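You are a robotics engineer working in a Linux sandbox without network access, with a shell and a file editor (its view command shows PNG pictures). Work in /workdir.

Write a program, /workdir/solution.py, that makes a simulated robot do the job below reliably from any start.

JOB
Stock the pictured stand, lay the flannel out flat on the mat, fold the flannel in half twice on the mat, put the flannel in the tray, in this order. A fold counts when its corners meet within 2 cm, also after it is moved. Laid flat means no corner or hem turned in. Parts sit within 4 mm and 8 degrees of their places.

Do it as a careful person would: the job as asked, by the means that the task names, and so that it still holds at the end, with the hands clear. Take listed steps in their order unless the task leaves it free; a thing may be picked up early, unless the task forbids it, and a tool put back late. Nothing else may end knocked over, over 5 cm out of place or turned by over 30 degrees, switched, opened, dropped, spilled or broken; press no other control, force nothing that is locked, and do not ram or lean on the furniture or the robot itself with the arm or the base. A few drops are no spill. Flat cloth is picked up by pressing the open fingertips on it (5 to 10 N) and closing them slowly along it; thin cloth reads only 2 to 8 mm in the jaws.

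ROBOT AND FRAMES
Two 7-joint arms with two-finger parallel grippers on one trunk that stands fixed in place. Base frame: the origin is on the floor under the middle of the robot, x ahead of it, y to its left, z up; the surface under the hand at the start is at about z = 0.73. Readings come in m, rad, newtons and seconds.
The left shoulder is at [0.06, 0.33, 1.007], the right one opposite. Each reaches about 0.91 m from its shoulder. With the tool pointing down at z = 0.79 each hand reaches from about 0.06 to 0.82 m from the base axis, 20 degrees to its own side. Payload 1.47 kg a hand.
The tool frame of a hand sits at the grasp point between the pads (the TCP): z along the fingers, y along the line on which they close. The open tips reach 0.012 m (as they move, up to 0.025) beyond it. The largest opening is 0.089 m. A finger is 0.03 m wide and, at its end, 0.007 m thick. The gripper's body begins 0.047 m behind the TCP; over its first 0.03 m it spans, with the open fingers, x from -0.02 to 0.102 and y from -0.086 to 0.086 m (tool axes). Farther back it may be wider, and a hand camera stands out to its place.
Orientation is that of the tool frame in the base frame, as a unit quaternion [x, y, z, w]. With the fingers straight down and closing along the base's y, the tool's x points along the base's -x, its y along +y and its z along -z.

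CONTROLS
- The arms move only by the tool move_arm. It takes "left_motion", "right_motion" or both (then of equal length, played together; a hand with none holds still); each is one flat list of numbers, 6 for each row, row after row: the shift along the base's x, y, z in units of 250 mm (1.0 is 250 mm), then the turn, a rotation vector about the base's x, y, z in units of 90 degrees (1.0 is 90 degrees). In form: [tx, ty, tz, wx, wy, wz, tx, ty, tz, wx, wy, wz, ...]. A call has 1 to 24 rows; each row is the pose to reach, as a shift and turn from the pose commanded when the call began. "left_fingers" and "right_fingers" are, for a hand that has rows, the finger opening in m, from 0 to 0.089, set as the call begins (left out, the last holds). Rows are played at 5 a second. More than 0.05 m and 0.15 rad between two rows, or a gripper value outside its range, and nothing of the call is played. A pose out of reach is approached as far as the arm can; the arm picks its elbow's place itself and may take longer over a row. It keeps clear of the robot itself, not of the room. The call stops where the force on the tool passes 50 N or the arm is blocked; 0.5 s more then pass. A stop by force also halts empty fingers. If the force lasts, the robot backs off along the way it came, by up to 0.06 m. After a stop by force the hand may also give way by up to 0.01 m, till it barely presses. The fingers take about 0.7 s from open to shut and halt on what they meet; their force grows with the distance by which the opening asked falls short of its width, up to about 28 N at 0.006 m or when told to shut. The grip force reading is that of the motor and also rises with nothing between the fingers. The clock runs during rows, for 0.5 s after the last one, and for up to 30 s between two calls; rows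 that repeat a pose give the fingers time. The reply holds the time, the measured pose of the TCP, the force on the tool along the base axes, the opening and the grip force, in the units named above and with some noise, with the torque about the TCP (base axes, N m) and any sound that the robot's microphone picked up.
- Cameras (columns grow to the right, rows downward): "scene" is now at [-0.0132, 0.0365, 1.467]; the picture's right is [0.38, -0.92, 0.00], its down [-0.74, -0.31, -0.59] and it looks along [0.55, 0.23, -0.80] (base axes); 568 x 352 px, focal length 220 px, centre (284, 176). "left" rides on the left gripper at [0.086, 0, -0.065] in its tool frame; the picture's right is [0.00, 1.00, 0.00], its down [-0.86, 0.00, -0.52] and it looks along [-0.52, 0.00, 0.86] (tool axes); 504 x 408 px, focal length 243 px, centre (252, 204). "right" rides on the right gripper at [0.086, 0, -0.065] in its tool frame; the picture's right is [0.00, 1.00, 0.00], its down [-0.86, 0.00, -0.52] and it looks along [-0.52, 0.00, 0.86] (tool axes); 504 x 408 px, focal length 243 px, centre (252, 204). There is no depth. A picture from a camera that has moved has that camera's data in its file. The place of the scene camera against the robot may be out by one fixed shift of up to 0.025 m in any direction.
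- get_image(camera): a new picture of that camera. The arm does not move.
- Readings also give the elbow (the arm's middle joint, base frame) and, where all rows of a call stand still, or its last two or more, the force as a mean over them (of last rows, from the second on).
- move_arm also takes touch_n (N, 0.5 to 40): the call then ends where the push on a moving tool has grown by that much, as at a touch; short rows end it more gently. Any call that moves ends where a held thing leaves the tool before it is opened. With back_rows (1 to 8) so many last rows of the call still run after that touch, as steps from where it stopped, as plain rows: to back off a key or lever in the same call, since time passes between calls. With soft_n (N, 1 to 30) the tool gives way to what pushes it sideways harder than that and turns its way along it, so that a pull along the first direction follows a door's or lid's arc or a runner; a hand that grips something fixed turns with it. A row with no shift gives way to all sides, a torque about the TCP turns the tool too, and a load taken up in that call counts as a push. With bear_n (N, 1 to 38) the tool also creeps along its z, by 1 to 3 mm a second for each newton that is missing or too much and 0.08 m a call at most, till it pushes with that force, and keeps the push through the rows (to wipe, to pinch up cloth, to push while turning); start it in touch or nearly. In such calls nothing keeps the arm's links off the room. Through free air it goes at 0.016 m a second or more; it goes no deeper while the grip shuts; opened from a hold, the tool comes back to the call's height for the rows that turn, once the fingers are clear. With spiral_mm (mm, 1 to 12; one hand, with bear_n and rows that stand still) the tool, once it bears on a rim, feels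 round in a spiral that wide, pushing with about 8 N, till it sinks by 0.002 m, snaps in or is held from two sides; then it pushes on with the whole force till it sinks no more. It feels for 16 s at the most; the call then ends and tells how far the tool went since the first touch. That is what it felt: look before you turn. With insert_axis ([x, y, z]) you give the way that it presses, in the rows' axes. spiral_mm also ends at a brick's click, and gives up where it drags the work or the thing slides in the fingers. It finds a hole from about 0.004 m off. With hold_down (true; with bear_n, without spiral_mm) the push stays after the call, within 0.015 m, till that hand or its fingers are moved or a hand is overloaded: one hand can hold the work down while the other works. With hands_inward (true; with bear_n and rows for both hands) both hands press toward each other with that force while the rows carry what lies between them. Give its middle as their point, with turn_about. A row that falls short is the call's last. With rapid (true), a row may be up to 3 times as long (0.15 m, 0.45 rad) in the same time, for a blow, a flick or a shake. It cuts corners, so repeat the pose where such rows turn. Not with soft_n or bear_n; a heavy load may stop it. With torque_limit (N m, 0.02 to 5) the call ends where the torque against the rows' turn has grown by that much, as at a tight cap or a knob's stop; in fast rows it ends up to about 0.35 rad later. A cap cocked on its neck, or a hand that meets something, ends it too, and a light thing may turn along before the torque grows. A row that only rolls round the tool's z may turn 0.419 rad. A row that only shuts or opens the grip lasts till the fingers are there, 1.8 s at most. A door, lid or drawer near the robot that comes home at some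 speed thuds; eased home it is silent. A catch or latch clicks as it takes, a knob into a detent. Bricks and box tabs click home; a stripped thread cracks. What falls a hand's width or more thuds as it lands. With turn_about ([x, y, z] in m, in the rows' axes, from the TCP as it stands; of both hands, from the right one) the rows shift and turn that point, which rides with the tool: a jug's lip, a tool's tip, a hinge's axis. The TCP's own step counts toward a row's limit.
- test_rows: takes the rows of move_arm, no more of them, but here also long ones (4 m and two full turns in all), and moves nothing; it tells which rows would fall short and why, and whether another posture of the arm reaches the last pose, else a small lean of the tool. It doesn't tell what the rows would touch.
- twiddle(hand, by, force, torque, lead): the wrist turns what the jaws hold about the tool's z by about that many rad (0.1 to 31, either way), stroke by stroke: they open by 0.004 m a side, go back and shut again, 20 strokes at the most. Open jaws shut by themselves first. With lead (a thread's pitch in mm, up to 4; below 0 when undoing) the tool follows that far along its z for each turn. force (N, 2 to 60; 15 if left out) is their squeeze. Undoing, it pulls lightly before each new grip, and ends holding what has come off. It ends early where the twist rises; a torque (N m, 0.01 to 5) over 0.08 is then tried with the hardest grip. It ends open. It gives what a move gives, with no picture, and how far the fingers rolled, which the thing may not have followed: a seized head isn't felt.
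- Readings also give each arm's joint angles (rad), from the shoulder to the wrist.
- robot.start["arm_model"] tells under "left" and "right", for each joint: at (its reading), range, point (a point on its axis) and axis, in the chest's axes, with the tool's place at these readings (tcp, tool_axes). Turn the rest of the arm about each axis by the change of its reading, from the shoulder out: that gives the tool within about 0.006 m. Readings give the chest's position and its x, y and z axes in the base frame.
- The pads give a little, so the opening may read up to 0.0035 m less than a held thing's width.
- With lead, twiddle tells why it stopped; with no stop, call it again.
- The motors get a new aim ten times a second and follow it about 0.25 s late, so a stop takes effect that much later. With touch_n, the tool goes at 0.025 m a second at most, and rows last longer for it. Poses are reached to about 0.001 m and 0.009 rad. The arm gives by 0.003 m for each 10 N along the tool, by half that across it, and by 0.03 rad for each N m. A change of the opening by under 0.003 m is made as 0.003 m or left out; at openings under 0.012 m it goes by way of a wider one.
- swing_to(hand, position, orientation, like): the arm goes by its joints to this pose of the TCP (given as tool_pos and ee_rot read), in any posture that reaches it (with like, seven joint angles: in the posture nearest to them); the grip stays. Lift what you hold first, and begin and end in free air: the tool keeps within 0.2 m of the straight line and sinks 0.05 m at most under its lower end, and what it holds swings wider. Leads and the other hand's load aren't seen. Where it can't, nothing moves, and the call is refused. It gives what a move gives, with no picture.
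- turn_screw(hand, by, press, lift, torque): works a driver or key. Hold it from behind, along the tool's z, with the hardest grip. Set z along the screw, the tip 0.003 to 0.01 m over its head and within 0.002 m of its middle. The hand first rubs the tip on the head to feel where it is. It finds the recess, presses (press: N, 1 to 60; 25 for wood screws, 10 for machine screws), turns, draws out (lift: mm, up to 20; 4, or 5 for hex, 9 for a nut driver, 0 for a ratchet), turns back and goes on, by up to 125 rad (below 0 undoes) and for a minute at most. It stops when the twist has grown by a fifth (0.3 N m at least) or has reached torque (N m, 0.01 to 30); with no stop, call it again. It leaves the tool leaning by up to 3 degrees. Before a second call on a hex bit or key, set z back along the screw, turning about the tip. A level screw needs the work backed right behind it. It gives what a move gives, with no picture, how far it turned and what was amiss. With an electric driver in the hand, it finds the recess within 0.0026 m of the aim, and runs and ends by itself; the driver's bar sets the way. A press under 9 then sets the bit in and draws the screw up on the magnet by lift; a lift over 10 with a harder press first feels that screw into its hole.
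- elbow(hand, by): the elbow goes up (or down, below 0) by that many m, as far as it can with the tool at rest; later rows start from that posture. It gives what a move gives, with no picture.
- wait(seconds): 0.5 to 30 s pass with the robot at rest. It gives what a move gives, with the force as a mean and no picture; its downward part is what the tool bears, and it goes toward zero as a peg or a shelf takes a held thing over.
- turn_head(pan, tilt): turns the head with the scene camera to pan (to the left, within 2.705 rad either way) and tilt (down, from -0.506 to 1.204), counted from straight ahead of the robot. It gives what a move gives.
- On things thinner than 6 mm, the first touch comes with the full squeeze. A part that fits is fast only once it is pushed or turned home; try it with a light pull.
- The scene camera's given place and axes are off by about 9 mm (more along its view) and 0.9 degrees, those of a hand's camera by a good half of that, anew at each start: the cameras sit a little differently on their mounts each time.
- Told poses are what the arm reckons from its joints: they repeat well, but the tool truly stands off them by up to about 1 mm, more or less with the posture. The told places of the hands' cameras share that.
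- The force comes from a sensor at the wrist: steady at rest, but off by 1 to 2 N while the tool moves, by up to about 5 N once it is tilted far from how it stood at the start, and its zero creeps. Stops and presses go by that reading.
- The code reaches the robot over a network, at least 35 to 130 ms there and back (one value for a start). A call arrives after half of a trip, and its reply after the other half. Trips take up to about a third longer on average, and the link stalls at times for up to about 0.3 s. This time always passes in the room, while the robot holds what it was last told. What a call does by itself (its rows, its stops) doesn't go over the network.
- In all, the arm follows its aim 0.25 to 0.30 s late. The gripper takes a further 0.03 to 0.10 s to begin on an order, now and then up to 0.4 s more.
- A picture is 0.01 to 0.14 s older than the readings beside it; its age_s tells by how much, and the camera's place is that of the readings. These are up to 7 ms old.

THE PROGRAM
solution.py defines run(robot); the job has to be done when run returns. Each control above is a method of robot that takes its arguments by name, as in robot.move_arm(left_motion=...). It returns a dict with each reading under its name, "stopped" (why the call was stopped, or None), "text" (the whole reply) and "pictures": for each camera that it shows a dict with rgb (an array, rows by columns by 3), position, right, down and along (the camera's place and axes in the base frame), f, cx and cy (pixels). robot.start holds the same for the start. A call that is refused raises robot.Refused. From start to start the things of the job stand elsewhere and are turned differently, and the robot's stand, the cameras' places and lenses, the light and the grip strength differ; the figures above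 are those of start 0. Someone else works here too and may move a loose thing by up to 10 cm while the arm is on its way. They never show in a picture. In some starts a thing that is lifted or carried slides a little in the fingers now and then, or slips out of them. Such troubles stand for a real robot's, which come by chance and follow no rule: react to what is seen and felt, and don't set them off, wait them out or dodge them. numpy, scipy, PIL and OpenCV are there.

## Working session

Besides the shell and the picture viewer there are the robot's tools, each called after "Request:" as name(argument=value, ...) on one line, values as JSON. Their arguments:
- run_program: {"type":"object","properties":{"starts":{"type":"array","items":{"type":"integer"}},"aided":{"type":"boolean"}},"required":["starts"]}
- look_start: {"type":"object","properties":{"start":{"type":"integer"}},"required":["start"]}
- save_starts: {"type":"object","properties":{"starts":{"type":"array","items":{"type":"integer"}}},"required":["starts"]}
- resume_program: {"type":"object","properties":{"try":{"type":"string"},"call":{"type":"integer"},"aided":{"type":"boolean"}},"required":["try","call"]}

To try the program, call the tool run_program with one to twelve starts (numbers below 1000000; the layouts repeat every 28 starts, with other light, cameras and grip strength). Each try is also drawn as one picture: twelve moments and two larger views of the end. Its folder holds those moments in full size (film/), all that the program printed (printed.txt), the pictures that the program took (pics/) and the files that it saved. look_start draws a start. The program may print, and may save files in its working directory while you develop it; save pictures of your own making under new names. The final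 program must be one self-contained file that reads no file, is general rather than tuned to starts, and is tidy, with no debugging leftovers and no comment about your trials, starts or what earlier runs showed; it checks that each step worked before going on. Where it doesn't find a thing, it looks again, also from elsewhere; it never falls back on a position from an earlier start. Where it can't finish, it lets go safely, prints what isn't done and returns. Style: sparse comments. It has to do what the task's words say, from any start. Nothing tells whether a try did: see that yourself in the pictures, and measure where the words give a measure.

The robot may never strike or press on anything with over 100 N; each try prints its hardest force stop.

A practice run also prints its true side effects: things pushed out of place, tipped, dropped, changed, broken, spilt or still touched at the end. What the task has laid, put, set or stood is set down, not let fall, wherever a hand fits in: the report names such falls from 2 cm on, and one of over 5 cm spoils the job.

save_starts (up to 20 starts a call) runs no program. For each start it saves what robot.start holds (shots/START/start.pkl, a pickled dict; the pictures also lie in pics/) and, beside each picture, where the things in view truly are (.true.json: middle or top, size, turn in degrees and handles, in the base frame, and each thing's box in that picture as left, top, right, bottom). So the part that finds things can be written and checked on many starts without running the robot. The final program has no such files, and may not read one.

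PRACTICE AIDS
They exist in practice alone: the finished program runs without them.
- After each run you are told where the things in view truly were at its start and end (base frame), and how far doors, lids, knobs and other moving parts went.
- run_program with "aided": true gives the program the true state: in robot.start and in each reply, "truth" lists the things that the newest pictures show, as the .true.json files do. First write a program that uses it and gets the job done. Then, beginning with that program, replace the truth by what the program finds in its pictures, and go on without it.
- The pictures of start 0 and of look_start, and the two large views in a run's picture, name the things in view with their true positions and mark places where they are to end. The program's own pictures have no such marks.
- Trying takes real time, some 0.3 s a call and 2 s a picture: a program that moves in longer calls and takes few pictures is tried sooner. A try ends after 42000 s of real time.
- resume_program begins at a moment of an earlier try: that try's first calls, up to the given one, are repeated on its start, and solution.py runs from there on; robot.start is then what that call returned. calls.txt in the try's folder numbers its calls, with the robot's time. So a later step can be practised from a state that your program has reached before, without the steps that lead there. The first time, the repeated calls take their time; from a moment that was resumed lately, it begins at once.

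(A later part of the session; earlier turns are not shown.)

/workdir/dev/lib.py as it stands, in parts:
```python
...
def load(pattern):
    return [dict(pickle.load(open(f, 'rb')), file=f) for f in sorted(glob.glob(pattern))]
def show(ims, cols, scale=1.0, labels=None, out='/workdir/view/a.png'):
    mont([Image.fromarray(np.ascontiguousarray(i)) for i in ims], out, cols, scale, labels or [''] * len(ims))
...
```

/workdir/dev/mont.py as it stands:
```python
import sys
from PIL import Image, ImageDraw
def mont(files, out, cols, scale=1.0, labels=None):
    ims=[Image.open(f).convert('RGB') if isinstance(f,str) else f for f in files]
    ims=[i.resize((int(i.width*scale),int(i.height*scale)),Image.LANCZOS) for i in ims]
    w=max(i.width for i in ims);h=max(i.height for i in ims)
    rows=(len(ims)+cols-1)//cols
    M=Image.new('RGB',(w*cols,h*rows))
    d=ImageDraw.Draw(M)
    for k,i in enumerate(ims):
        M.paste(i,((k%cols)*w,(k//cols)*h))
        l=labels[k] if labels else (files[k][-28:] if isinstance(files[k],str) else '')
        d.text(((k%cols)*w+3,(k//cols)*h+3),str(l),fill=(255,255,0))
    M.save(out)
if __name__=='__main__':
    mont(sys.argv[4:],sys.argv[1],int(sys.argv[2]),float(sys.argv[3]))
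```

```bash
cd /workdir; cat dev/devtools.py dev/exp_c9.py; ls runs | tail -40; nproc; free -g
```

```text
# ---- development only
import builtins, os, pickle, time
np.set_printoptions(precision=4, suppress=True, linewidth=200)
START = int(os.getcwd().split('start')[-1].split('_')[0]) if 'start' in os.getcwd() else 0
_log = open('log.txt', 'w') if 'runs' in os.getcwd() else None
def print(*a):
    builtins.print(*a, file=_log, flush=True)
TRUTH = {}
class Spy:
    """Logs calls and saves pictures."""
    STD = ('tool_pos', 'ee_rot', 'wrist_force', 'moment', 'finger_gap', 'finger_force', 'joint angles', 'elbow:', 'mean force', 'joints allow', 'chest', 'head pan', 'stops so far')
    def __init__(s, robot):
        s.r = robot; s.start = robot.start; s.Refused = robot.Refused; s.n = 0; s.last = robot.start; s.calls = open('trace.txt', 'w')
        TRUTH.update({t['name']: t for t in robot.start.get('truth', [])})
    def __getattr__(s, name):
        def call(**k):
            import sys
            f = sys._getframe(1); chain = []
            while f and len(chain) < 6:
                if f.f_code.co_name not in ('play', 'move', 'go', 'stay', 'look', '<module>', '<dictcomp>', '<listcomp>'): chain.append(f.f_code.co_name)
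                if f.f_code.co_name == 'run': break
                f = f.f_back
            r = getattr(s.r, name)(**k); s.n += 1
            TRUTH.update({t['name']: t for t in r.get('truth', [])})
            extra = [l for l in r['text'].split('\n') if not l.startswith('t:') and not any(x in l[:32] for x in s.STD) and l != 'taken']
            if name == 'get_image':
                p = r['pictures'][k['camera']]
                pickle.dump({**p, 'truth': {t['name']: t for t in r.get('truth', [])}, 'state': {a: b for a, b in s.last.items() if a not in ('pictures', 'truth', 'text')}, 'by': chain}, open('p%03d_%s_%s.pkl' % (s.n, k['camera'], chain[0]), 'wb'))
                line = k['camera']
            elif 't' in r:
                s.last = r
                line = 't=%.1f ' % r['t'] + str({a: b for a, b in k.items() if 'motion' not in a})
                for h in HANDS:
                    if h + '_motion' in k or k.get('hand') == h:
                        line += ' | %s %s F%s g%s/%s J%s' % (h[0], r[h + '_tool_pos'], r.get(h + '_mean force', r[h + '_wrist_force']), r[h + '_finger_gap'], r[h + '_finger_force'], np.round(r[h + '_joint angles'], 1).tolist())
            else: line = ''
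            s.calls.write('%d %s %s %s %s\n' % (s.n, '<'.join(chain[:3]), name, line, extra or '')); s.calls.flush()
            if name != 'test_rows' and any(('out of reach' in l or 'passed its limit' in l or 'blocked' in l) for l in extra): print('!!', s.n, chain[:2], str(extra)[:200])
            return r
        return call

NAMES = {'stand': 'polishing stand', 'tin': 'wax tin', 'lid': 'wax tin lid', 'block': 'buffing block', 'rouge': 'rouge bar', 'board': 'polishing board'}
def against_truth(t):
    T = TRUTH.get(NAMES.get(t.shape.name, t.shape.name))
    if not T: return ''
    return '[%s t%.1f/%d%s]' % (((t.p - T.get('centre', T.get('top'))) * 1000).round(1), np.degrees(t.tilt), T.get('tilt', 0),
                                '' if t.shape.form == 'disc' else ' y%.1f' % wrap(np.degrees(t.yaw) - T['yaw'], 0, 90))
def errors(bench):
    return '\n'.join('%s %.2f %s' % (s.name, t.score, against_truth(t)) for s, t in bench.things.items())
def cloth_truth():
    t = TRUTH.get('flannel')
    if not t: return ''
    c = np.array(t['own_corners']); worst = 1000 * max(norm(a - b) for a in c for b in c)
    pairs = sorted(1000 * norm(c[i] - c[j]) for i in range(4) for j in range(i))[:2]
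    return 'open %s top %s %s own %s' % (t['lies_open'], t['top_z'], 'ALL %.0f' % worst if worst < 90 else 'PAIRS %.0f %.0f' % tuple(pairs) if pairs[1] < 60 else '', ' '.join('%d,%d,%d' % tuple(np.round((np.array(c) - [0, 0, .73]) * 1000)) for c in t['own_corners']))
dbg = print
def dbg_look(folder, tag, hands=None):
    if not TRUTH: return
    def call():
        for h in (hands or sorted(folder.holding) or HANDS): folder.rig.look(h)
    call.__code__ = call.__code__.replace(co_name='dbg' + tag)
    call()
    print(tag, cloth_truth(), [folder.rig.pose(h).point([0, 0, .0255]) for h in sorted(folder.holding)], [folder.rig.gap(h) for h in sorted(folder.holding)])
def corner_truth(p):
    t = TRUTH.get('flannel')
    if not t: return ''
    c = np.array(t['own_corners']); k = np.argmin(norm(c[:, :2] - p))
    return 'c%d%s' % (k, np.round((c[k] - vec(p, TABLE)) * 1000).astype(int).tolist())

_run = run
CAP = {'t': 900}
class Capped(Spy):
    def __getattr__(s, name):
        if s.last['t'] > CAP['t']: raise Trouble('time cap')
        return Spy.__getattr__(s, name)
_survey = Bench.survey
def _told(bench):
    _survey(bench)
    print(errors(bench), '\nwall', bench.wall - bench[MAT].p[1], bench.rig.mount)
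Bench.survey = _told
Stocker.run = Stocker.steady_stand

def true_state():
    t = TRUTH.get('flannel'); c = np.array(t['own_corners'])
    worst = 1000 * max(norm(a - b) for a in c for b in c)
    pairs = sorted(1000 * norm(c[i] - c[j]) for i in range(4) for j in range(i))[:2]
    return t, c, worst, pairs
LINE, BASE = [], {}
def mm(v): return ','.join('%d' % round(1000 * x) for x in v)
def dbg(*a):
    print(*a)
    if a[0] == 'pinch': LINE.append('g' + ','.join('%.1f' % (1000 * g) for g in a[3]))
    elif str(a[0]).startswith('choose'): LINE.append(a[0][7:10])
    elif str(a[0]).startswith('curl'): LINE.append('c' + a[0][5:])
    elif str(a[0]).startswith('flat '): LINE.append('u%s/s%s/b%d,%d' % (*a[0].split()[1:], a[1][:2].max(), a[1][2:].max()))
    elif a[0] == 'STEP':
        t, c, worst, pairs = true_state()
        if a[1].startswith(('flat', 'lay')): BASE['order'] = [int(np.argmax(c @ w)) for w in ([1, 1, 0], [-1, 1, 0], [-1, -1, 0], [1, -1, 0])]
        o = BASE['order']; c = c[o]
        text = ('A%.0f x%s y%s' % (worst, mm(c[:, 0] - c[1, 0]), mm(c[:, 1] - c[1, 1])) if worst < 90 else
                'P%.0f,%.0f far%s near%s' % (*pairs, mm((c[0] - c[1])[:2]), mm((c[3] - c[2])[:2])) if pairs[1] < 60 else ''.join(map(str, o)) + ' o%.2f' % t['lies_open'])
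        builtins.print(a[1][:22], ' '.join(LINE), text, 'z' + mm(c[:, 2] - TABLE), '>%d' % a[3], a[4], flush=True)
        LINE.clear()
_look = dbg_look
def dbg_look(folder, tag, hands=None):
    if tag == 'hang' or tag == 'shut' and folder.rig.gap('right') > 0.02: return
    if tag == 'down' or tag == 'shut' and (true_state()[3][1] > 60 or hands == ['left']): return
    _look(folder, tag, ['right'])
    if tag == 'high' and true_state()[2] < 90:
        LINE.append('hang' + mm(folder.tips('right')[2] - true_state()[1][BASE['order'], 2]))
def extra_views(self, o):
    self.bench.park('left')
    for v in ((0.13, -4.4, 0.9), (0.16, -3.6, 0.3)): self.bench.view_of('right', o.box[2], *v)
    self.bench.park('right')
STROKE = STROKE._replace(press=(3, 6)[START // 2 % 2])
def _frun(self):
    global PACKET
    def untouched_sheet(outline): return not self.touched and outline.unevenness() < 0.016
    def untouched_strip(outline): return not self.touched and outline.is_folded(SIDE / 2, SIDE, self.leeway + 0.004)
    def strip(o):
        LINE.append('v%d %s' % (self.is_strip(o), mm(o.size)))
        return true_state()[3][1] <= 26 and true_state()[2] > 300 and o.is_folded(SIDE / 2, SIDE, 0.01)
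    def near(o): return true_state()[2] < 50
    def packet(o):
        LINE.append('v%d %s f%.3f' % (self.is_packet(o), mm(o.size), o.area / o.size.prod())); return near(o)
    def stow(o):
        global PACKET
        PACKET = PACKET._replace(depth=(0.036, 0.029)[(START + stalls) % 2], gap=(0.048, 0.042)[(START + stalls) % 2], drift=(0.018, 0.015)[(START + stalls) % 2])
        LINE.append('d%d' % (1000 * PACKET.depth)); return self.stow(o)
    def top(o):
        LINE.append('N%d' % STROKE.press); return self.draw_top(o)
    steps = [Step(self.spread, self.is_flat, None, 0.42, HEM.top, "flat"),
             Step(self.first_fold, strip, untouched_sheet, 0.35, CREASE.top, "fold1"),
             Step(self.second_fold, packet, untouched_strip, 0.28, PACKET.top, "fold2"),
             Step(self.even_out, packet, near, 0.28, PACKET.top, "even"),
             Step(top, packet, near, 0.28, PACKET.top, "top"),
             Step(stow, packet, near, 0.3, PACKET.top, "stow"),
             Step(top, packet, near, 0.3, PACKET.top, "top")]
    self.bench.lowest = TABLE + 0.13
    Clearer(self.bench).run()
    done, stalls, outline = 0, 0, self.look()
    for count in range(99):
        was, step, self.touched, self.leeway = done, steps[done], False, 0.0003 * max(0, min(count, 12) - 8)
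        finished = step.do(outline)
        self.let_go()
        outline = self.look(step.height, step.top)
        worked = step.worked(outline) if finished or done > 2 else False
        if finished and worked: done, stalls = done + 1, 0
        elif done and stalls < 2 and step.repeatable(outline): stalls += 1
        else: done = 0
        dbg("STEP", step.name, "->", done, "t=%.0f" % self.rig.now["t"])
        if done == len(steps) or done == 0 and (was >= 2 or self.rig.now['t'] > 600): return
Folder.run = _frun
def run(robot):
    spy = Capped(robot)
    _run(spy)
    builtins.print('end t=%.0f' % spy.last['t'])
060_start425
060_start426
060_start428
060_start429
060_start431
060_start435
060_start438
060_start440
060_start443
061_start443
062_start448
062_start449
062_start450
062_start451
062_start452
062_start453
062_start455
062_start460
062_start462
062_start467
062_start470
062_start473
063_start462
064_start462
065_start462
066_start462
067_start462
068_start462
069_start479
069_start482
069_start483
069_start484
069_start485
069_start486
069_start489
069_start491
069_start495
069_start497
069_start498
069_start503
2
               total        used        free      shared  buff/cache   available
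Mem:               3           0           3           0           0           3
Swap:              0           0           0
```

```bash
cd /workdir; for d in runs/062_* runs/069_*; do echo "== $d  L$(( ${d##*start} % 28 ))"; cat $d/printed.txt | cut -c1-190; done
```

```text
== runs/062_start448  L0
flat 3.5 g3.7 g3.1 u101.5/s47.4/b16 2301 o0.69 z1,1,1,28 >0 t=143
flat 1.8 g2.7 g4.4 u21.7/s12.4/b6 3210 o0.96 z11,9,1,1 >0 t=219
flat 0.7 g2.7 g2.0 u-0.5/s7.3/b3 c3.7 c1.2 2301 o1.00 z1,1,14,5 >1 t=309
fold1 g2.4,2.4 v1 170,343 P6,9 far1,-9 near0,0 z1,1,1,7 >2 t=360
fold2 g3.7 g4.4 hang139,145,145,134 v11 A19 x-3,0,-2,-17 y-8,0,-3,-8 z4,4,2,1 >3 t=441
stow g3.1,4.8 hang135,149,151,149 v1 A16 x-11,0,-1,-5 y-11,0,-7,-4 z8,10,9,5 >4 t=510
end t=510
== runs/062_start449  L1
flat 2.3 g2.4 g3.2 u127.7/s45.0/b8 1301 o0.74 z5,16,1,5 >0 t=173
flat 1.4 g2.8 g2.8 u8.0/s1.7/b6 c4.0 c5.3 2103 o0.98 z3,10,10,1 >1 t=255
fold1 g2.4,2.4 v1 171,342 P4,9 far-4,-8 near-1,3 z2,1,1,3 >2 t=311
fold2 g3.8 g4.6 hang134,143,145,136 v11 A15 x-6,0,-3,-14 y-4,0,-1,-4 z8,4,3,1 >3 t=392
stow g3.5,4.9 hang129,150,151,148 v1 A18 x-16,0,-1,-6 y-6,0,-7,-4 z13,8,8,6 >4 t=464
end t=464
== runs/062_start450  L2
flat 2.8 g2.0 g2.7 u16.9/s14.1/b7 2301 o0.98 z1,1,1,5 >0 t=197
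flat 0.6 g2.7 g2.7 u0.2/s2.5/b3 c0.7 c12.5 3210 o0.98 z12,11,10,1 >0 t=284
flat 0.4 g2.7 g2.0 u3.0/s10.2/b5 2301 o1.00 z1,1,10,1 >0 t=361
flat 0.8 g2.4 u3.4/s8.3/b5 c2.3 c9.8 2301 o0.99 z1,1,11,1 >0 t=414
flat 1.3 g2.4 g2.4 u-0.8/s8.0/b3 c4.2 c3.8 3210 o1.00 z4,11,12,1 >1 t=499
fold1 g2.4,2.4 v1 170,343 P9,11 far-7,1 near-2,-9 z9,1,1,1 >2 t=556
fold2 g3.6 g4.1 hang130,148,147,136 v01 A21 x-18,0,-4,-20 y-3,0,5,-6 z12,2,1,2 >3 t=643
stow g4.1,4.8 hang131,153,154,145 v1 A23 x-18,0,-1,-14 y-8,0,3,-10 z17,7,6,6 >4 t=716
end t=716
== runs/062_start451  L3
flat 2.4 g1.9 g9.6 u87.4/s18.6/b6 2301 o0.73 z1,1,34,4 >0 t=188
flat 0.9 g3.0 g3.0 u5.2/s5.9/b7 c1.1 c12.2 3210 o1.00 z13,15,1,1 >0 t=273
flat 1.9 g1.9 g3.0 u44.7/s15.6/b29 2301 o0.89 z1,3,25,1 >0 t=340
flat 3.4 g3.0 g3.0 u32.3/s8.7/b33 3210 o0.96 z1,15,15,7 >0 t=404
flat 0.7 g3.0 g3.7 u21.6/s2.2/b3 2301 o0.93 z1,8,5,1 >0 t=479
flat 0.3 g2.2 g3.0 u65.4/s9.8/b4 3210 o0.82 z1,2,16,1 >0 t=545
flat 0.9 g4.1 g3.0 u23.8/s6.9/b5 2301 o0.92 z1,1,18,1 >0 t=614
flat 0.6 g2.2 g3.7 u67.9/s11.0/b7 3210 o0.84 z1,3,8,1 >0 t=682
flat 1.5 g4.4 g3.0 u69.4/s24.4/b13 2301 o0.89 z1,2,19,1 >0 t=757
flat 0.6 g3.3 g3.3 u42.7/s4.0/b20 3210 o0.91 z1,17,16,1 >0 t=822
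end t=852
== runs/062_start452  L4
flat 3.3 g2.0 g3.2 u61.3/s16.7/b9 2301 o0.89 z1,1,1,11 >0 t=172
flat 1.2 g8.1 g2.9 u-0.5/s1.2/b6 c0.8 c10.3 3210 o1.00 z10,7,3,1 >0 t=258
flat 2.2 g2.3 u6.8/s2.3/b8 c1.1 c10.2 3210 o1.00 z10,6,1,1 >0 t=316
flat 2.3 g2.0 g2.3 u35.7/s5.6/b6 2301 o0.88 z3,1,4,14 >0 t=389
flat 0.0 g3.2 g2.9 u16.5/s19.0/b6 2301 o0.95 z2,1,15,15 >0 t=462
flat 0.6 g2.9 g2.9 u2.9/s3.3/b7 c1.8 c11.1 3210 o1.00 z12,9,1,1 >0 t=550
flat 2.6 g2.9 g2.9 u0.7/s6.7/b3 c4.5 c2.2 3012 o1.00 z1,12,10,6 >1 t=644
fold1 g2.3,2.3 v1 173,345 P7,14 far-6,-1 near-9,-8 z4,1,1,8 >2 t=700
fold2 g4.0 g4.4 hang131,144,141,136 v11 A18 x-8,0,-6,-18 y-1,0,5,-4 z8,2,2,1 >3 t=784
end t=851
== runs/062_start453  L5
flat 2.7 g2.0 g2.8 u14.9/s14.7/b6 2301 o0.97 z1,1,1,5 >0 t=165
flat 0.4 g2.8 g2.8 u0.2/s2.8/b4 c-0.0 c13.0 3210 o1.00 z12,10,9,1 >0 t=249
flat 1.1 g2.4 g2.8 u2.5/s7.2/b5 c0.8 c4.8 2301 o1.00 z1,1,10,1 >1 t=341
fold1 g2.4,2.4 v1 171,340 P4,6 far6,-2 near2,-3 z2,1,1,2 >2 t=393
fold2 g3.6 g4.4 hang121,125,124,119 v11 A14 x3,0,-1,-11 y-4,0,0,-3 z7,6,4,4 >3 t=474
stow g4.0,5.2 hang135,149,149,150 v1 A16 x-14,0,-4,-5 y-7,0,-6,-3 z11,12,11,7 >4 t=546
end t=546
== runs/062_start455  L7
flat 3.2 g2.8 g2.4 u39.0/s8.0/b17 2301 o0.87 z1,1,1,1 >0 t=167
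flat 3.1 g2.8 g2.4 u5.3/s7.8/b6 c3.1 c10.0 3210 o0.99 z11,15,18,1 >0 t=246
flat 1.2 g2.8 g2.0 u11.2/s7.1/b13 2301 o1.00 z1,1,14,1 >0 t=331
flat 2.6 g2.8 g2.8 u23.8/s9.2/b11 3210 o0.99 z6,14,20,1 >0 t=401
flat 1.2 g2.0 g2.8 u12.5/s11.9/b16 2301 o1.00 z1,1,12,1 >0 t=477
flat 2.6 g2.8 g2.8 u26.1/s9.5/b14 3210 o0.99 z3,12,16,1 >0 t=553
flat 0.9 g2.8 g2.8 u7.4/s4.3/b16 2301 o1.00 z1,1,13,1 >0 t=630
flat 2.8 g2.8 g2.4 u20.2/s11.3/b11 3210 o0.99 z9,11,19,1 >0 t=698
flat 1.0 g2.4 g2.8 u15.0/s6.0/b15 2301 o1.00 z1,1,14,1 >0 t=770
flat 2.8 g2.8 g2.8 u17.6/s5.6/b13 3210 o0.99 z9,15,22,1 >0 t=846
end t=850
== runs/062_start460  L12
flat 2.3 g2.8 g3.2 u113.4/s21.1/b22 0321 o0.75 z1,6,1,1 >0 t=192
flat 2.0 g2.8 g2.8 u0.7/s2.8/b3 c1.3 c1.1 3012 o1.00 z2,12,12,1 >1 t=279
fold1 g2.4,2.4 v1 171,340 P7,9 far-6,1 near-8,-4 z5,1,1,2 >2 t=331
fold2 g4.0 g4.8 hang138,145,143,140 v11 A11 x-5,0,-4,-11 y0,0,6,-1 z8,3,3,1 >3 t=415
stow g4.4,6.4 hang129,148,146,148 v1 A14 x-13,0,-3,-6 y-4,0,4,2 z10,8,7,5 >4 t=484
end t=484
== runs/062_start462  L14
flat 3.3 g2.0 g3.3 u97.0/s19.6/b10 2301 o0.71 z6,2,1,5 >0 t=189
flat 1.8 g2.9 g2.9 u2.6/s2.9/b6 c3.7 c5.3 2103 o1.00 z6,9,10,1 >1 t=271
fold1 g2.4,2.4 v1 170,344 P10,13 far0,-11 near0,-10 z8,1,1,1 >2 t=323
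fold2 g3.5 g3.5 hang130,156,152,131 v01 A34 x-18,0,-6,-30 y-17,0,2,-16 z9,7,2,2 >3 t=406
stow g4.4,4.0 hang125,151,150,135 v0 A25 x-16,0,-3,-18 y-19,0,1,-12 z13,11,6,5 >4 t=475
end t=475
== runs/062_start467  L19
flat 6.0 g2.1 u248.1/s96.5/b33 3002 o0.31 z3,4,4,1 >0 t=122
flat 2.9 g2.1 g3.2 u208.3/s48.6/b15 1201 o0.38 z4,6,1,4 >0 t=197
flat 4.0 g2.7 g2.3 u18.6/s11.7/b18 2103 o0.98 z9,15,5,1 >0 t=265
flat 1.0 g2.7 g2.3 u10.2/s8.0/b10 2103 o0.99 z9,11,6,1 >0 t=329
flat 2.3 g2.7 g2.3 u11.8/s8.0/b16 2301 o0.99 z1,12,6,1 >0 t=400
flat 3.5 g3.2 g2.7 u9.0/s9.9/b14 2301 o0.98 z1,5,4,1 >0 t=469
flat 3.1 g3.2 g2.7 u8.8/s3.4/b6 c8.1 2103 o0.99 z7,21,7,7 >0 t=544
flat 1.7 g2.7 g2.1 u14.9/s5.2/b19 2301 o0.99 z1,5,5,1 >0 t=619
flat 3.2 g2.7 g2.3 u20.0/s5.5/b17 2301 o0.99 z1,5,3,1 >0 t=686
flat 2.6 g2.7 g3.2 u15.1/s5.8/b13 2103 o0.95 z27,20,8,7 >0 t=763
flat 1.7 g2.7 g2.1 u16.4/s10.7/b18 2301 o0.99 z1,5,4,1 >0 t=837
end t=851
== runs/062_start470  L22
flat 2.8 g1.9 g2.8 u16.1/s10.9/b10 2301 o0.97 z1,1,1,20 >0 t=199
flat 1.9 g2.8 g2.8 u10.8/s2.0/b16 3210 o0.98 z11,11,1,16 >0 t=274
flat 1.1 g2.8 g2.8 u10.7/s0.7/b10 0321 o1.00 z13,2,1,1 >0 t=356
flat 2.3 g11.5 g2.5 u11.2/s0.7/b15 0123 o1.00 z11,19,5,5 >0 t=419
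flat 1.0 g2.8 g2.8 u16.3/s1.2/b16 1032 o1.00 z1,10,12,2 >0 t=493
flat 2.1 g1.9 u13.5/s3.9/b15 1032 o0.99 z1,10,13,3 >0 t=540
flat 1.3 g2.5 g2.8 u7.0/s4.9/b11 0321 o0.99 z8,1,3,1 >0 t=606
flat 2.1 g1.9 g0.0 g3.7 u16.7/s11.5/b8 1032 o0.95 z1,9,7,3 >0 t=694
flat 2.2 g2.8 g2.8 u62.9/s31.9/b19 1230 o0.89 z21,8,10,1 >0 t=778
end t=850
== runs/062_start473  L25
flat 2.0 g2.1 g3.2 u14.7/s7.9/b10 2301 o0.98 z1,1,1,5 >0 t=175
flat 1.3 g2.8 g2.8 u15.2/s13.8/b6 3210 o0.96 z13,10,7,1 >0 t=251
flat 1.6 g2.8 g2.8 u7.2/s2.1/b7 2301 o0.96 z39,10,12,10 >0 t=330
flat 1.6 g2.8 g2.8 u-1.7/s0.0/b4 c6.8 2103 o1.00 z10,8,7,7 >0 t=399
flat 0.9 g2.8 g2.1 u2.9/s1.3/b5 c4.8 c24.7 1032 o1.00 z20,1,7,8 >0 t=488
flat 0.6 g2.4 g2.4 u17.2/s8.8/b14 0123 o0.98 z12,3,1,1 >0 t=566
flat 1.0 g2.1 g2.4 u0.9/s1.1/b4 c13.2 0321 o1.00 z15,11,5,14 >0 t=632
flat 0.8 g2.8 g2.4 u-0.2/s2.0/b4 c3.3 c4.1 0123 o1.00 z14,7,12,1 >1 t=713
fold1 g2.4,2.4 v1 173,346 P10,15 far5,-10 near1,-10 z11,1,3,1 >2 t=763
fold2 g4.6 g4.9 hang134,134,137,128 v11 A24 x5,0,-3,-17 y-5,0,-5,-11 z12,1,1,5 >3 t=847
end t=855
== runs/069_start479  L3
flat 2.5 g2.0 g3.3 u89.8/s23.3/b18,15 2301 o0.81 z11,-16,1,6 >0 t=211
flat 2.3 g2.6 g2.6 u-0.5/s2.7/b2,3 c18.8 2103 o1.00 z6,12,9,18 >0 t=295
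flat 1.3 g2.6 u7.4/s1.1/b4,4 c19.3 2103 o1.00 z6,12,4,18 >0 t=342
flat 1.8 g2.6 g2.3 u21.0/s3.2/b4,2 1230 o0.95 z1,1,13,1 >0 t=408
flat 0.3 g2.6 g3.6 u54.4/s0.6/b1,4 2103 o0.84 z1,3,4,1 >0 t=476
flat 0.4 g2.6 g7.9 u50.4/s1.0/b1,3 1230 o0.85 z1,12,3,1 >0 t=548
flat 0.6 g2.6 g3.6 u51.9/s2.2/b2,3 2103 o0.84 z1,3,6,1 >0 t=623
end t=626
== runs/069_start482  L6
flat 2.0 g2.0 g10.8 u63.0/s23.0/b2,15 2301 o0.81 z1,3,1,7 >0 t=162
flat 1.5 g2.9 g2.0 u50.4/s10.6/b4,3 3210 o0.85 z1,7,8,1 >0 t=226
flat 1.0 g2.9 g2.9 u13.5/s2.1/b6,4 2301 o0.99 z4,13,12,3 >0 t=301
flat 0.7 g2.9 g2.0 u26.1/s15.9/b8,19 3210 o0.97 z1,1,12,1 >0 t=370
flat 2.4 g2.9 g2.9 u13.1/s2.3/b6,6 c3.2 2103 o0.99 z1,10,1,1 >1 t=454
fold1 g2.3,2.3 v1 170,344 P10,10 far5,-8 near-1,-10 z5,1,1,2 >2 t=504
fold2 g3.6 g4.4 hang130,137,139,125 v0 170,162 f0.871 A21 x-3,0,-1,-19 y-6,0,-1,-9 z13,2,1,4 >3 t=568
even v0 171,178 f0.941 A21 x-3,0,-1,-19 y-6,0,-1,-9 z13,2,1,4 >3 t=591
even g3.6,4.0 hang134,147,149,146 v0 173,176 f0.942 A21 x-10,0,-1,-9 y-18,0,-13,-16 z9,5,1,1 >4 t=644
top N6 v0 173,177 f0.944 A22 x-11,0,-2,-10 y-19,0,-13,-17 z6,4,1,1 >5 t=666
stow d36 g12.3,9.2 v0 170,175 f0.958 A19 x-9,0,0,-8 y-16,0,-13,-17 z10,6,1,1 >5 t=709
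stow d29 g4.4,4.8 hang131,146,148,151 v1 176,176 f0.963 A26 x-13,0,0,2 y-15,0,-26,-23 z11,9,7,6 >6 t=765
top N6 v1 175,176 f0.967 A27 x-14,0,-1,1 y-16,0,-27,-24 z10,9,7,7 >7 t=778
end t=780
== runs/069_start483  L7
flat 3.2 g2.4 g2.7 u51.3/s1.5/b4,19 2301 o0.87 z1,1,9,1 >0 t=158
flat 2.6 g2.7 g3.2 u5.7/s8.2/b5,5 c3.4 3210 o0.99 z11,14,14,1 >1 t=224
fold1 g2.4,2.4 v1 170,343 P13,15 far-9,3 near-6,-10 z13,1,1,7 >2 t=271
fold2 g3.6 g3.6 hang101,113,116,100 v0 174,173 f0.960 A33 x-5,0,1,-25 y8,0,17,-4 z16,1,3,1 >3 t=330
even g2.0,4.8 v0 235,222 f0.697 P14,46 far-74,-91 near-90,-121 z11,1,2,4 >0 t=374
end t=377
== runs/069_start484  L8
flat 2.0 g1.6 g3.2 u52.3/s22.0/b7,39 2301 o0.88 z1,1,1,1 >0 t=176
flat 2.2 g2.9 g2.9 u11.2/s12.4/b6,7 2301 o1.00 z1,1,1,14 >0 t=253
flat 1.1 g2.9 g2.9 u0.5/s7.4/b5,1 c6.8 3210 o0.99 z14,14,1,9 >1 t=335
fold1 g2.4,2.4 v1 172,343 P10,16 far-4,3 near-2,-4 z16,1,2,11 >2 t=383
fold2 g4.0 g4.3 hang128,140,137,128 v1 173,177 f0.976 A26 x-7,0,-8,-20 y4,0,1,-5 z22,1,1,1 >3 t=452
even g5.3,6.5 hang139,150,150,148 v1 172,173 f0.984 A24 x-4,0,-1,-9 y5,0,-3,-6 z22,2,1,1 >4 t=508
top N3 v1 172,173 f0.984 A23 x-5,0,-2,-9 y4,0,-2,-6 z21,2,1,1 >5 t=532
stow d36 g4.0,6.5 hang124,143,149,150 v0 176,171 f0.955 A23 x-5,0,-2,-6 y1,0,-11,-13 z23,8,6,5 >6 t=599
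top N3 v0 176,172 f0.955 A23 x-5,0,-2,-5 y1,0,-10,-13 z23,8,6,5 >7 t=614
end t=616
== runs/069_start485  L9
flat 2.1 u280.9/s35.5/b17,6 3012 o0.18 z1,15,1,1 >0 t=142
flat 2.3 g1.7 g3.7 u52.5/s5.2/b13,27 2301 o0.93 z1,1,1,8 >0 t=217
flat 1.0 g2.4 g2.7 u2.7/s3.8/b1,9 c3.0 2103 o0.98 z1,10,9,1 >1 t=294
fold1 g2.4,2.4 v1 171,343 P7,8 far6,-5 near6,-3 z4,1,1,2 >2 t=344
fold2 g4.1 g4.4 hang119,129,138,117 v1 172,176 f0.968 A27 x-2,0,7,-20 y-6,0,3,-1 z7,5,1,1 >3 t=410
even g4.4,3.1 hang141,161,163,147 v0 171,185 f0.935 A23 x-16,0,-3,-21 y-11,0,-5,-9 z7,6,1,2 >4 t=464
top N3 v0 171,186 f0.933 A24 x-16,0,-2,-21 y-12,0,-6,-10 z7,6,1,2 >5 t=488
stow d29 g11.9,2.7 v0 171,185 f0.938 A24 x-15,0,-3,-21 y-13,0,-6,-11 z7,6,1,2 >5 t=538
stow d36 g3.1,4.8 hang127,150,152,136 v0 174,182 f0.950 A28 x-20,0,-4,-20 y-16,0,-20,-19 z15,10,6,6 >6 t=603
top N3 v0 174,182 f0.954 A29 x-20,0,-4,-20 y-17,0,-20,-20 z15,10,6,6 >7 t=618
end t=620
== runs/069_start486  L10
flat 6.2 g3.6 u156.0/s14.9/b20,25 3012 o0.54 z2,1,5,1 >0 t=167
flat 3.3 g1.9 g2.9 u9.5/s8.3/b7,8 2301 o0.98 z1,1,1,11 >0 t=237
flat 2.1 g3.1 g2.9 u13.7/s7.6/b7,7 2301 o0.97 z1,1,1,11 >0 t=313
flat 2.4 g2.4 g3.1 u10.4/s3.5/b7,4 c9.3 2103 o0.99 z1,1,6,13 >1 t=389
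fold1 g2.4,2.4 v0 170,348 P15,22 far6,-13 near8,-16 z10,6,1,14 >2 t=438
fold2 g3.1 g4.3 hang90,92,142,136 v0 210,183 f0.838 A66 x1,0,41,35 y-18,0,34,26 z5,5,7,1 >0 t=504
end t=507
== runs/069_start489  L13
flat 3.0 g1.9 g2.9 u13.8/s4.1/b2,7 2301 o0.97 z1,13,3,5 >0 t=180
flat 0.6 g2.9 g1.9 u7.5/s9.8/b5,6 c0.7 1230 o0.98 z5,1,3,1 >1 t=252
fold1 g2.4,2.4 v1 171,343 P11,11 far-10,3 near-6,-9 z8,4,1,3 >2 t=300
fold2 g2.9 g4.0 hang143,152,109,106 v0 202,182 f0.860 A61 x0,0,-44,-46 y3,0,-26,-37 z7,4,6,1 >0 t=365
end t=369
== runs/069_start491  L15
flat 2.3 g1.6 g2.8 u100.3/s6.2/b18,24 2301 o0.83 z1,17,1,6 >0 t=186
flat 1.3 g2.8 g2.0 u131.6/s2.4/b73,11 3210 o0.98 z1,10,1,1 >0 t=260
flat 0.8 g2.8 g2.8 u95.1/s27.7/b41,13 2301 o1.00 z1,16,11,1 >0 t=337
flat 0.4 g2.8 g2.8 u30.7/s11.5/b34,7 3210 o1.00 z1,12,12,1 >0 t=411
flat 1.0 g2.8 g2.8 u106.5/s35.8/b44,16 2301 o1.00 z1,15,10,1 >0 t=488
flat 0.6 g2.8 g2.8 u121.7/s45.1/b59,9 3210 o1.00 z1,12,13,1 >0 t=560
flat 1.3 g2.8 g2.8 u121.9/s21.0/b52,9 2301 o1.00 z1,14,11,1 >0 t=633
end t=636
== runs/069_start495  L19
flat 6.0 g2.9 g3.5 u180.5/s24.8/b18,19 3013 o0.47 z4,2,-30,4 >0 t=184
flat 5.7 g2.9 u131.8/s106.2/b30,21 0113 o0.63 z1,6,6,20 >0 t=222
flat 2.8 g2.9 g2.9 u1.8/s5.2/b3,6 c0.9 3012 o1.00 z16,1,10,2 >1 t=296
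fold1 g2.4,2.4 v1 172,341 P16,16 far-3,3 near-1,-15 z17,2,1,5 >2 t=346
fold2 g3.5 g4.0 hang118,137,140,129 v1 174,178 f0.964 A34 x-10,0,3,-21 y1,0,9,-15 z21,7,4,1 >3 t=410
even g5.1,4.0 hang115,145,146,133 v0 173,186 f0.943 A36 x-21,0,1,-19 y-7,0,5,-25 z22,8,6,1 >4 t=466
top N6 v0 174,185 f0.943 A36 x-21,0,1,-18 y-8,0,5,-25 z23,7,6,1 >5 t=488
stow d29 g4.0,2.9 v0 198,206 f0.805 P33,58 far-31,-88 near14,-143 z20,5,5,5 >0 t=552
end t=554
== runs/069_start497  L21
flat 2.1 u265.8/s22.8/b12,9 3002 o0.20 z2,12,12,3 >0 t=138
flat 2.1 g2.0 g3.2 u76.6/s6.0/b8,15 2301 o0.79 z1,1,28,1 >0 t=211
flat 2.6 g3.2 g9.6 u40.9/s7.0/b2,7 3210 o0.89 z12,7,10,1 >0 t=282
flat -0. g10.7 g3.5 u31.1/s4.0/b-5,6 3210 o0.90 z12,8,7,1 >0 t=345
flat 1.1 g2.9 g2.9 u4.1/s1.9/b8,9 c7.5 2301 o1.00 z1,1,11,1 >1 t=424
fold1 g2.3,2.3 v1 171,343 P3,7 far1,-2 near7,-1 z9,7,1,2 >2 t=475
fold2 g3.5 g5.2 hang135,134,137,123 v1 172,174 f0.981 A23 x-1,0,-9,-21 y-1,0,-5,-8 z9,8,2,2 >3 t=538
even g4.1,6.1 hang134,144,149,145 v1 172,173 f0.973 A17 x-11,0,-1,-8 y-11,0,-9,-7 z5,13,5,2 >4 t=588
top N3 v1 172,174 f0.972 A17 x-10,0,-1,-8 y-11,0,-8,-7 z4,12,4,2 >5 t=611
stow d29 g3.2,11.6 v0 170,175 f0.960 A17 x-9,0,0,-7 y-12,0,-9,-8 z5,12,4,2 >5 t=660
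stow d36 g3.2,4.1 hang132,146,150,147 v1 172,173 f0.969 A21 x-13,0,-1,-3 y-15,0,-17,-12 z9,17,9,6 >6 t=723
top N3 v1 172,173 f0.966 A22 x-12,0,0,-2 y-16,0,-17,-12 z9,17,9,6 >7 t=744
end t=747
== runs/069_start498  L22
flat 2.9 g1.7 g2.9 u13.3/s11.3/b6,12 2301 o0.98 z1,1,1,21 >0 t=194
flat 1.6 g2.9 g2.9 u0.2/s1.2/b7,3 c1.0 3210 o0.98 z12,11,1,1 >1 t=273
fold1 g2.3,2.3 v1 172,344 P8,16 far-9,4 near-8,0 z14,1,3,4 >2 t=321
fold2 g3.5 g4.3 hang110,121,117,115 v1 173,175 f0.977 A24 x-5,0,-2,-12 y9,0,5,1 z22,1,1,1 >3 t=384
even g4.3,5.5 hang141,153,150,151 v0 174,175 f0.956 A27 x-7,0,-3,-10 y9,0,-6,-7 z23,5,2,1 >4 t=435
top N6 v0 176,173 f0.961 A25 x-8,0,-3,-10 y5,0,-6,-7 z23,6,1,1 >5 t=457
stow d36 g3.5,4.1 hang129,145,142,151 v0 173,174 f0.957 A25 x-6,0,-3,-2 y7,0,-6,-5 z27,9,7,5 >6 t=519
top N6 v0 175,172 f0.958 A26 x-7,0,-3,-3 y7,0,-7,-6 z27,10,7,5 >7 t=537
end t=539
== runs/069_start503  L27
flat 2.5 g3.2 g2.0 u99.7/s3.3/b18,9 0321 o0.68 z1,1,7,8 >0 t=238
flat 5.2 g2.9 u99.3/s5.2/b11,11 0320 o0.69 z21,1,6,21 >0 t=272
flat 4.7 g2.9 u128.7/s47.1/b13,20 0321 o0.61 z1,1,9,15 >0 t=318
flat 3.1 g2.9 u123.4/s43.3/b13,19 0321 o0.62 z1,1,9,15 >0 t=360
flat 3.6 g2.9 u131.3/s36.9/b17,8 0321 o0.59 z26,1,11,13 >0 t=406
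flat 2.9 g2.3 g2.9 u18.0/s5.0/b1,8 1032 o0.94 z1,20,1,10 >0 t=486
flat 0.7 g2.9 g2.9 u0.4/s5.1/b5,-2 c8.7 0123 o0.99 z18,13,5,10 >1 t=565
fold1 g2.3,2.3 v0 171,347 P14,19 far9,-15 near5,-6 z9,1,4,16 >2 t=616
fold2 g3.2 g4.1 hang124,141,144,122 v0 174,183 f0.946 A25 x-14,0,2,-22 y-15,0,-3,-11 z12,3,1,1 >3 t=682
even g4.3,4.9 hang129,149,153,136 v0 176,182 f0.933 A27 x-15,0,2,-18 y-21,0,-6,-15 z12,4,1,1 >4 t=735
top N6 v0 176,182 f0.932 A28 x-15,0,2,-17 y-22,0,-6,-16 z11,4,1,1 >5 t=756
stow d29 g3.2,4.3 hang131,151,155,147 v0 174,181 f0.943 A25 x-18,0,-2,-15 y-16,0,-12,-15 z16,10,5,5 >6 t=815
top N6 v0 174,181 f0.946 A25 x-18,0,-1,-14 y-17,0,-12,-16 z16,10,5,5 >7 t=827
end t=829
```

```bash
cd /workdir; ls runs/062_start449 | tr '\n' ' '; echo; cat dev/lib.py; grep -n "outline\|STEP" runs/062_start449/log.txt | cut -c1-220 | tail -12
```

```text
calls.txt film film.png log.txt p003_left_survey.pkl p004_right_survey.pkl p006_left_survey.pkl p007_right_survey.pkl p009_left_survey.pkl p010_right_survey.pkl p012_left_survey.pkl p013_right_survey.pkl p015_left_survey.pkl p016_right_survey.pkl p020_left_view_of.pkl p023_left_view_of.pkl p026_left_take.pkl p039_left_view_of.pkl p042_left_view_of.pkl p047_right_view_of.pkl p050_right_slide_tray.pkl p059_right_view_of.pkl p062_right_view_of.pkl p065_right_view_of.pkl p070_left_view_of.pkl p075_right_take_tip.pkl p086_left_take_tip.pkl p108_left_view_of.pkl p113_right_take_tip.pkl p124_left_take_tip.pkl p144_left_view_of.pkl p147_left_view_of.pkl p151_left_view_of.pkl p162_left_take_both.pkl p163_right_take_both.pkl p174_right_dbghigh.pkl p177_right_dbgdown.pkl p184_left_view_of.pkl p192_left_take_both.pkl p193_right_take_both.pkl p209_right_dbgshut.pkl p211_right_dbghigh.pkl p214_right_dbgdown.pkl p222_left_view_of.pkl p228_right_view_of.pkl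 p231_right_view_of.pkl p236_right_view_of.pkl p243_left_take_both.pkl p244_right_take_both.pkl p255_left_stow.pkl p256_right_stow.pkl p257_right_dbghigh.pkl p260_right_dbgdown.pkl p268_right_view_of.pkl p272_right_view_of.pkl p275_right_view_of.pkl pics printed.txt solution.py trace.txt 
"""Loads src/*.py into this namespace for offline work."""
import glob, pickle, sys, time
for _f in sorted(glob.glob('/workdir/src/*.py')):
    exec(compile(open(_f).read(), _f, 'exec'))
np.set_printoptions(precision=4, suppress=True, linewidth=200)
from PIL import Image
sys.path.insert(0, '/workdir/dev')
from mont import mont
def load(pattern):
    return [dict(pickle.load(open(f, 'rb')), file=f) for f in sorted(glob.glob(pattern))]
def show(ims, cols, scale=1.0, labels=None, out='/workdir/view/a.png'):
    mont([Image.fromarray(np.ascontiguousarray(i)) for i in ims], out, cols, scale, labels or [''] * len(ims))
NAMES = {'stand': 'polishing stand', 'tin': 'wax tin', 'lid': 'wax tin lid', 'block': 'buffing block', 'rouge': 'rouge bar', 'board': 'polishing board'}
def overlay(view, things, half=60, zoom=3, centre=None, ):
    c = view.project(things[0].p if centre is None else centre).round()
    im = cv2.resize(cv2.getRectSubPix(view.rgb, (2 * half + 1, 2 * half + 1), tuple(c)), None, fx=zoom, fy=zoom, interpolation=cv2.INTER_CUBIC)
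    for t in things:
        for q in t.edges_in(view)[1]:
            q = (q - c + half + .5) * zoom - .5
            cv2.circle(im, (int(round(q[0] * 8)), int(round(q[1] * 8))), 8, (0, 255, 255), -1, cv2.LINE_AA, 3)
    return im
def tilt_deg(t): return np.degrees(np.arccos(np.clip(t.axis[2], -1, 1)))
def yaw_deg(t): return np.degrees(angle_of(t.rot.apply([1, 0, 0])))
def layout(s):
    import json
    T = {}
    for f in glob.glob('/workdir/shots/%d/**/*.true.json' % (s % 28), recursive=True):
        t = json.load(open(f)); t = t if isinstance(t, list) else t.get('things', t)
        T.update({x['name']: x for x in t})
    return T
def against_truth(t): return ""
import re
def mount_of(run):
    t = open(run + '/log.txt').read()
    return [np.array(eval(x)) for x in re.findall(r"array\((\[[^]]*\])\)", t[t.index('wall'):].split('\n')[0])]
def views_of(run, pattern):
    m = mount_of(run); out = []
    for p in load(run + '/' + pattern):
        h = 'right' if '_right_' in p['file'] else 'left'
        v = View(p, m[h == 'right'], p['state'][h + '_finger_gap']); v.truth = p['truth']; v.state = p['state']; v.file = p['file']
        v.pose = Pose.of(p['state'][h + '_tool_pos'], Rot.from_quat(p['state'][h + '_ee_rot']), 0); out.append(v)
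    return out
def true_thing(shape, truth):
    t = truth[NAMES[shape.name]]
    return Thing(shape, t['centre'], turned(np.radians(t['yaw']))), t['tilt']
def cloth_truth(): return ''
def corner_truth(p): return ''
def dbg(*a): pass
def dbg_look(*a): pass
22:outline 0.198 uneven 273.9 [0.1755 0.1911] open 0.19 top 0.803  own 367,249,9 410,187,1 529,117,6 544,308,2 fill 0.661 True
34:outline 0.747 uneven 127.7 [0.3042 0.3327] open 0.74 top 0.756  own 275,67,1 595,130,5 506,209,4 232,347,16 fill 0.828 True
36:STEP flat -> 0 t=173
48:outline 1.010 uneven 8.0 [0.3426 0.3392] open 0.98 top 0.741  own 277,49,10 277,381,10 609,381,3 605,52,1 fill 0.975 True
52:STEP flat -> 1 t=255
59:outline 0.508 uneven 171.9 [0.1708 0.3423] open 0.51 top 0.747 PAIRS 4 9 own 283,124,1 619,130,1 615,122,2 282,127,3 fill 0.975 True
60:STEP fold1 -> 2 t=311
69:outline 0.261 uneven 247.5 [0.1718 0.174 ] open 0.27 top 0.747 ALL 15 own 450,68,3 453,69,4 447,65,8 439,65,1 fill 0.980 True
70:STEP fold2 -> 3 t=392
81:outline 0.256 uneven 249.2 [0.1716 0.1727] open 0.26 top 0.754 ALL 18 own 494,-198,8 495,-191,8 479,-197,13 489,-195,6 fill 0.970 True
83:STEP stow -> 4 t=464
```

```bash
cd /workdir; cat > dev/r1.py <<'EOF'
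exec(open('/workdir/dev/lib.py').read())
ims, labs = [], []
for s in (448, 449, 453, 462):
    fs = sorted(glob.glob('/workdir/runs/062_start%d/p*.pkl' % s))
    k = [i for i, f in enumerate(fs) if 'dbgdown' in f][1]
    for f in fs[k:k + 4]:
        ims.append(pickle.load(open(f, 'rb'))['rgb']); labs.append('%d %s' % (s, f.split('/')[-1][1:20]))
show(ims, 4, 0.9, labs)
EOF
python3 dev/r1.py
```

```text
(no output)
```

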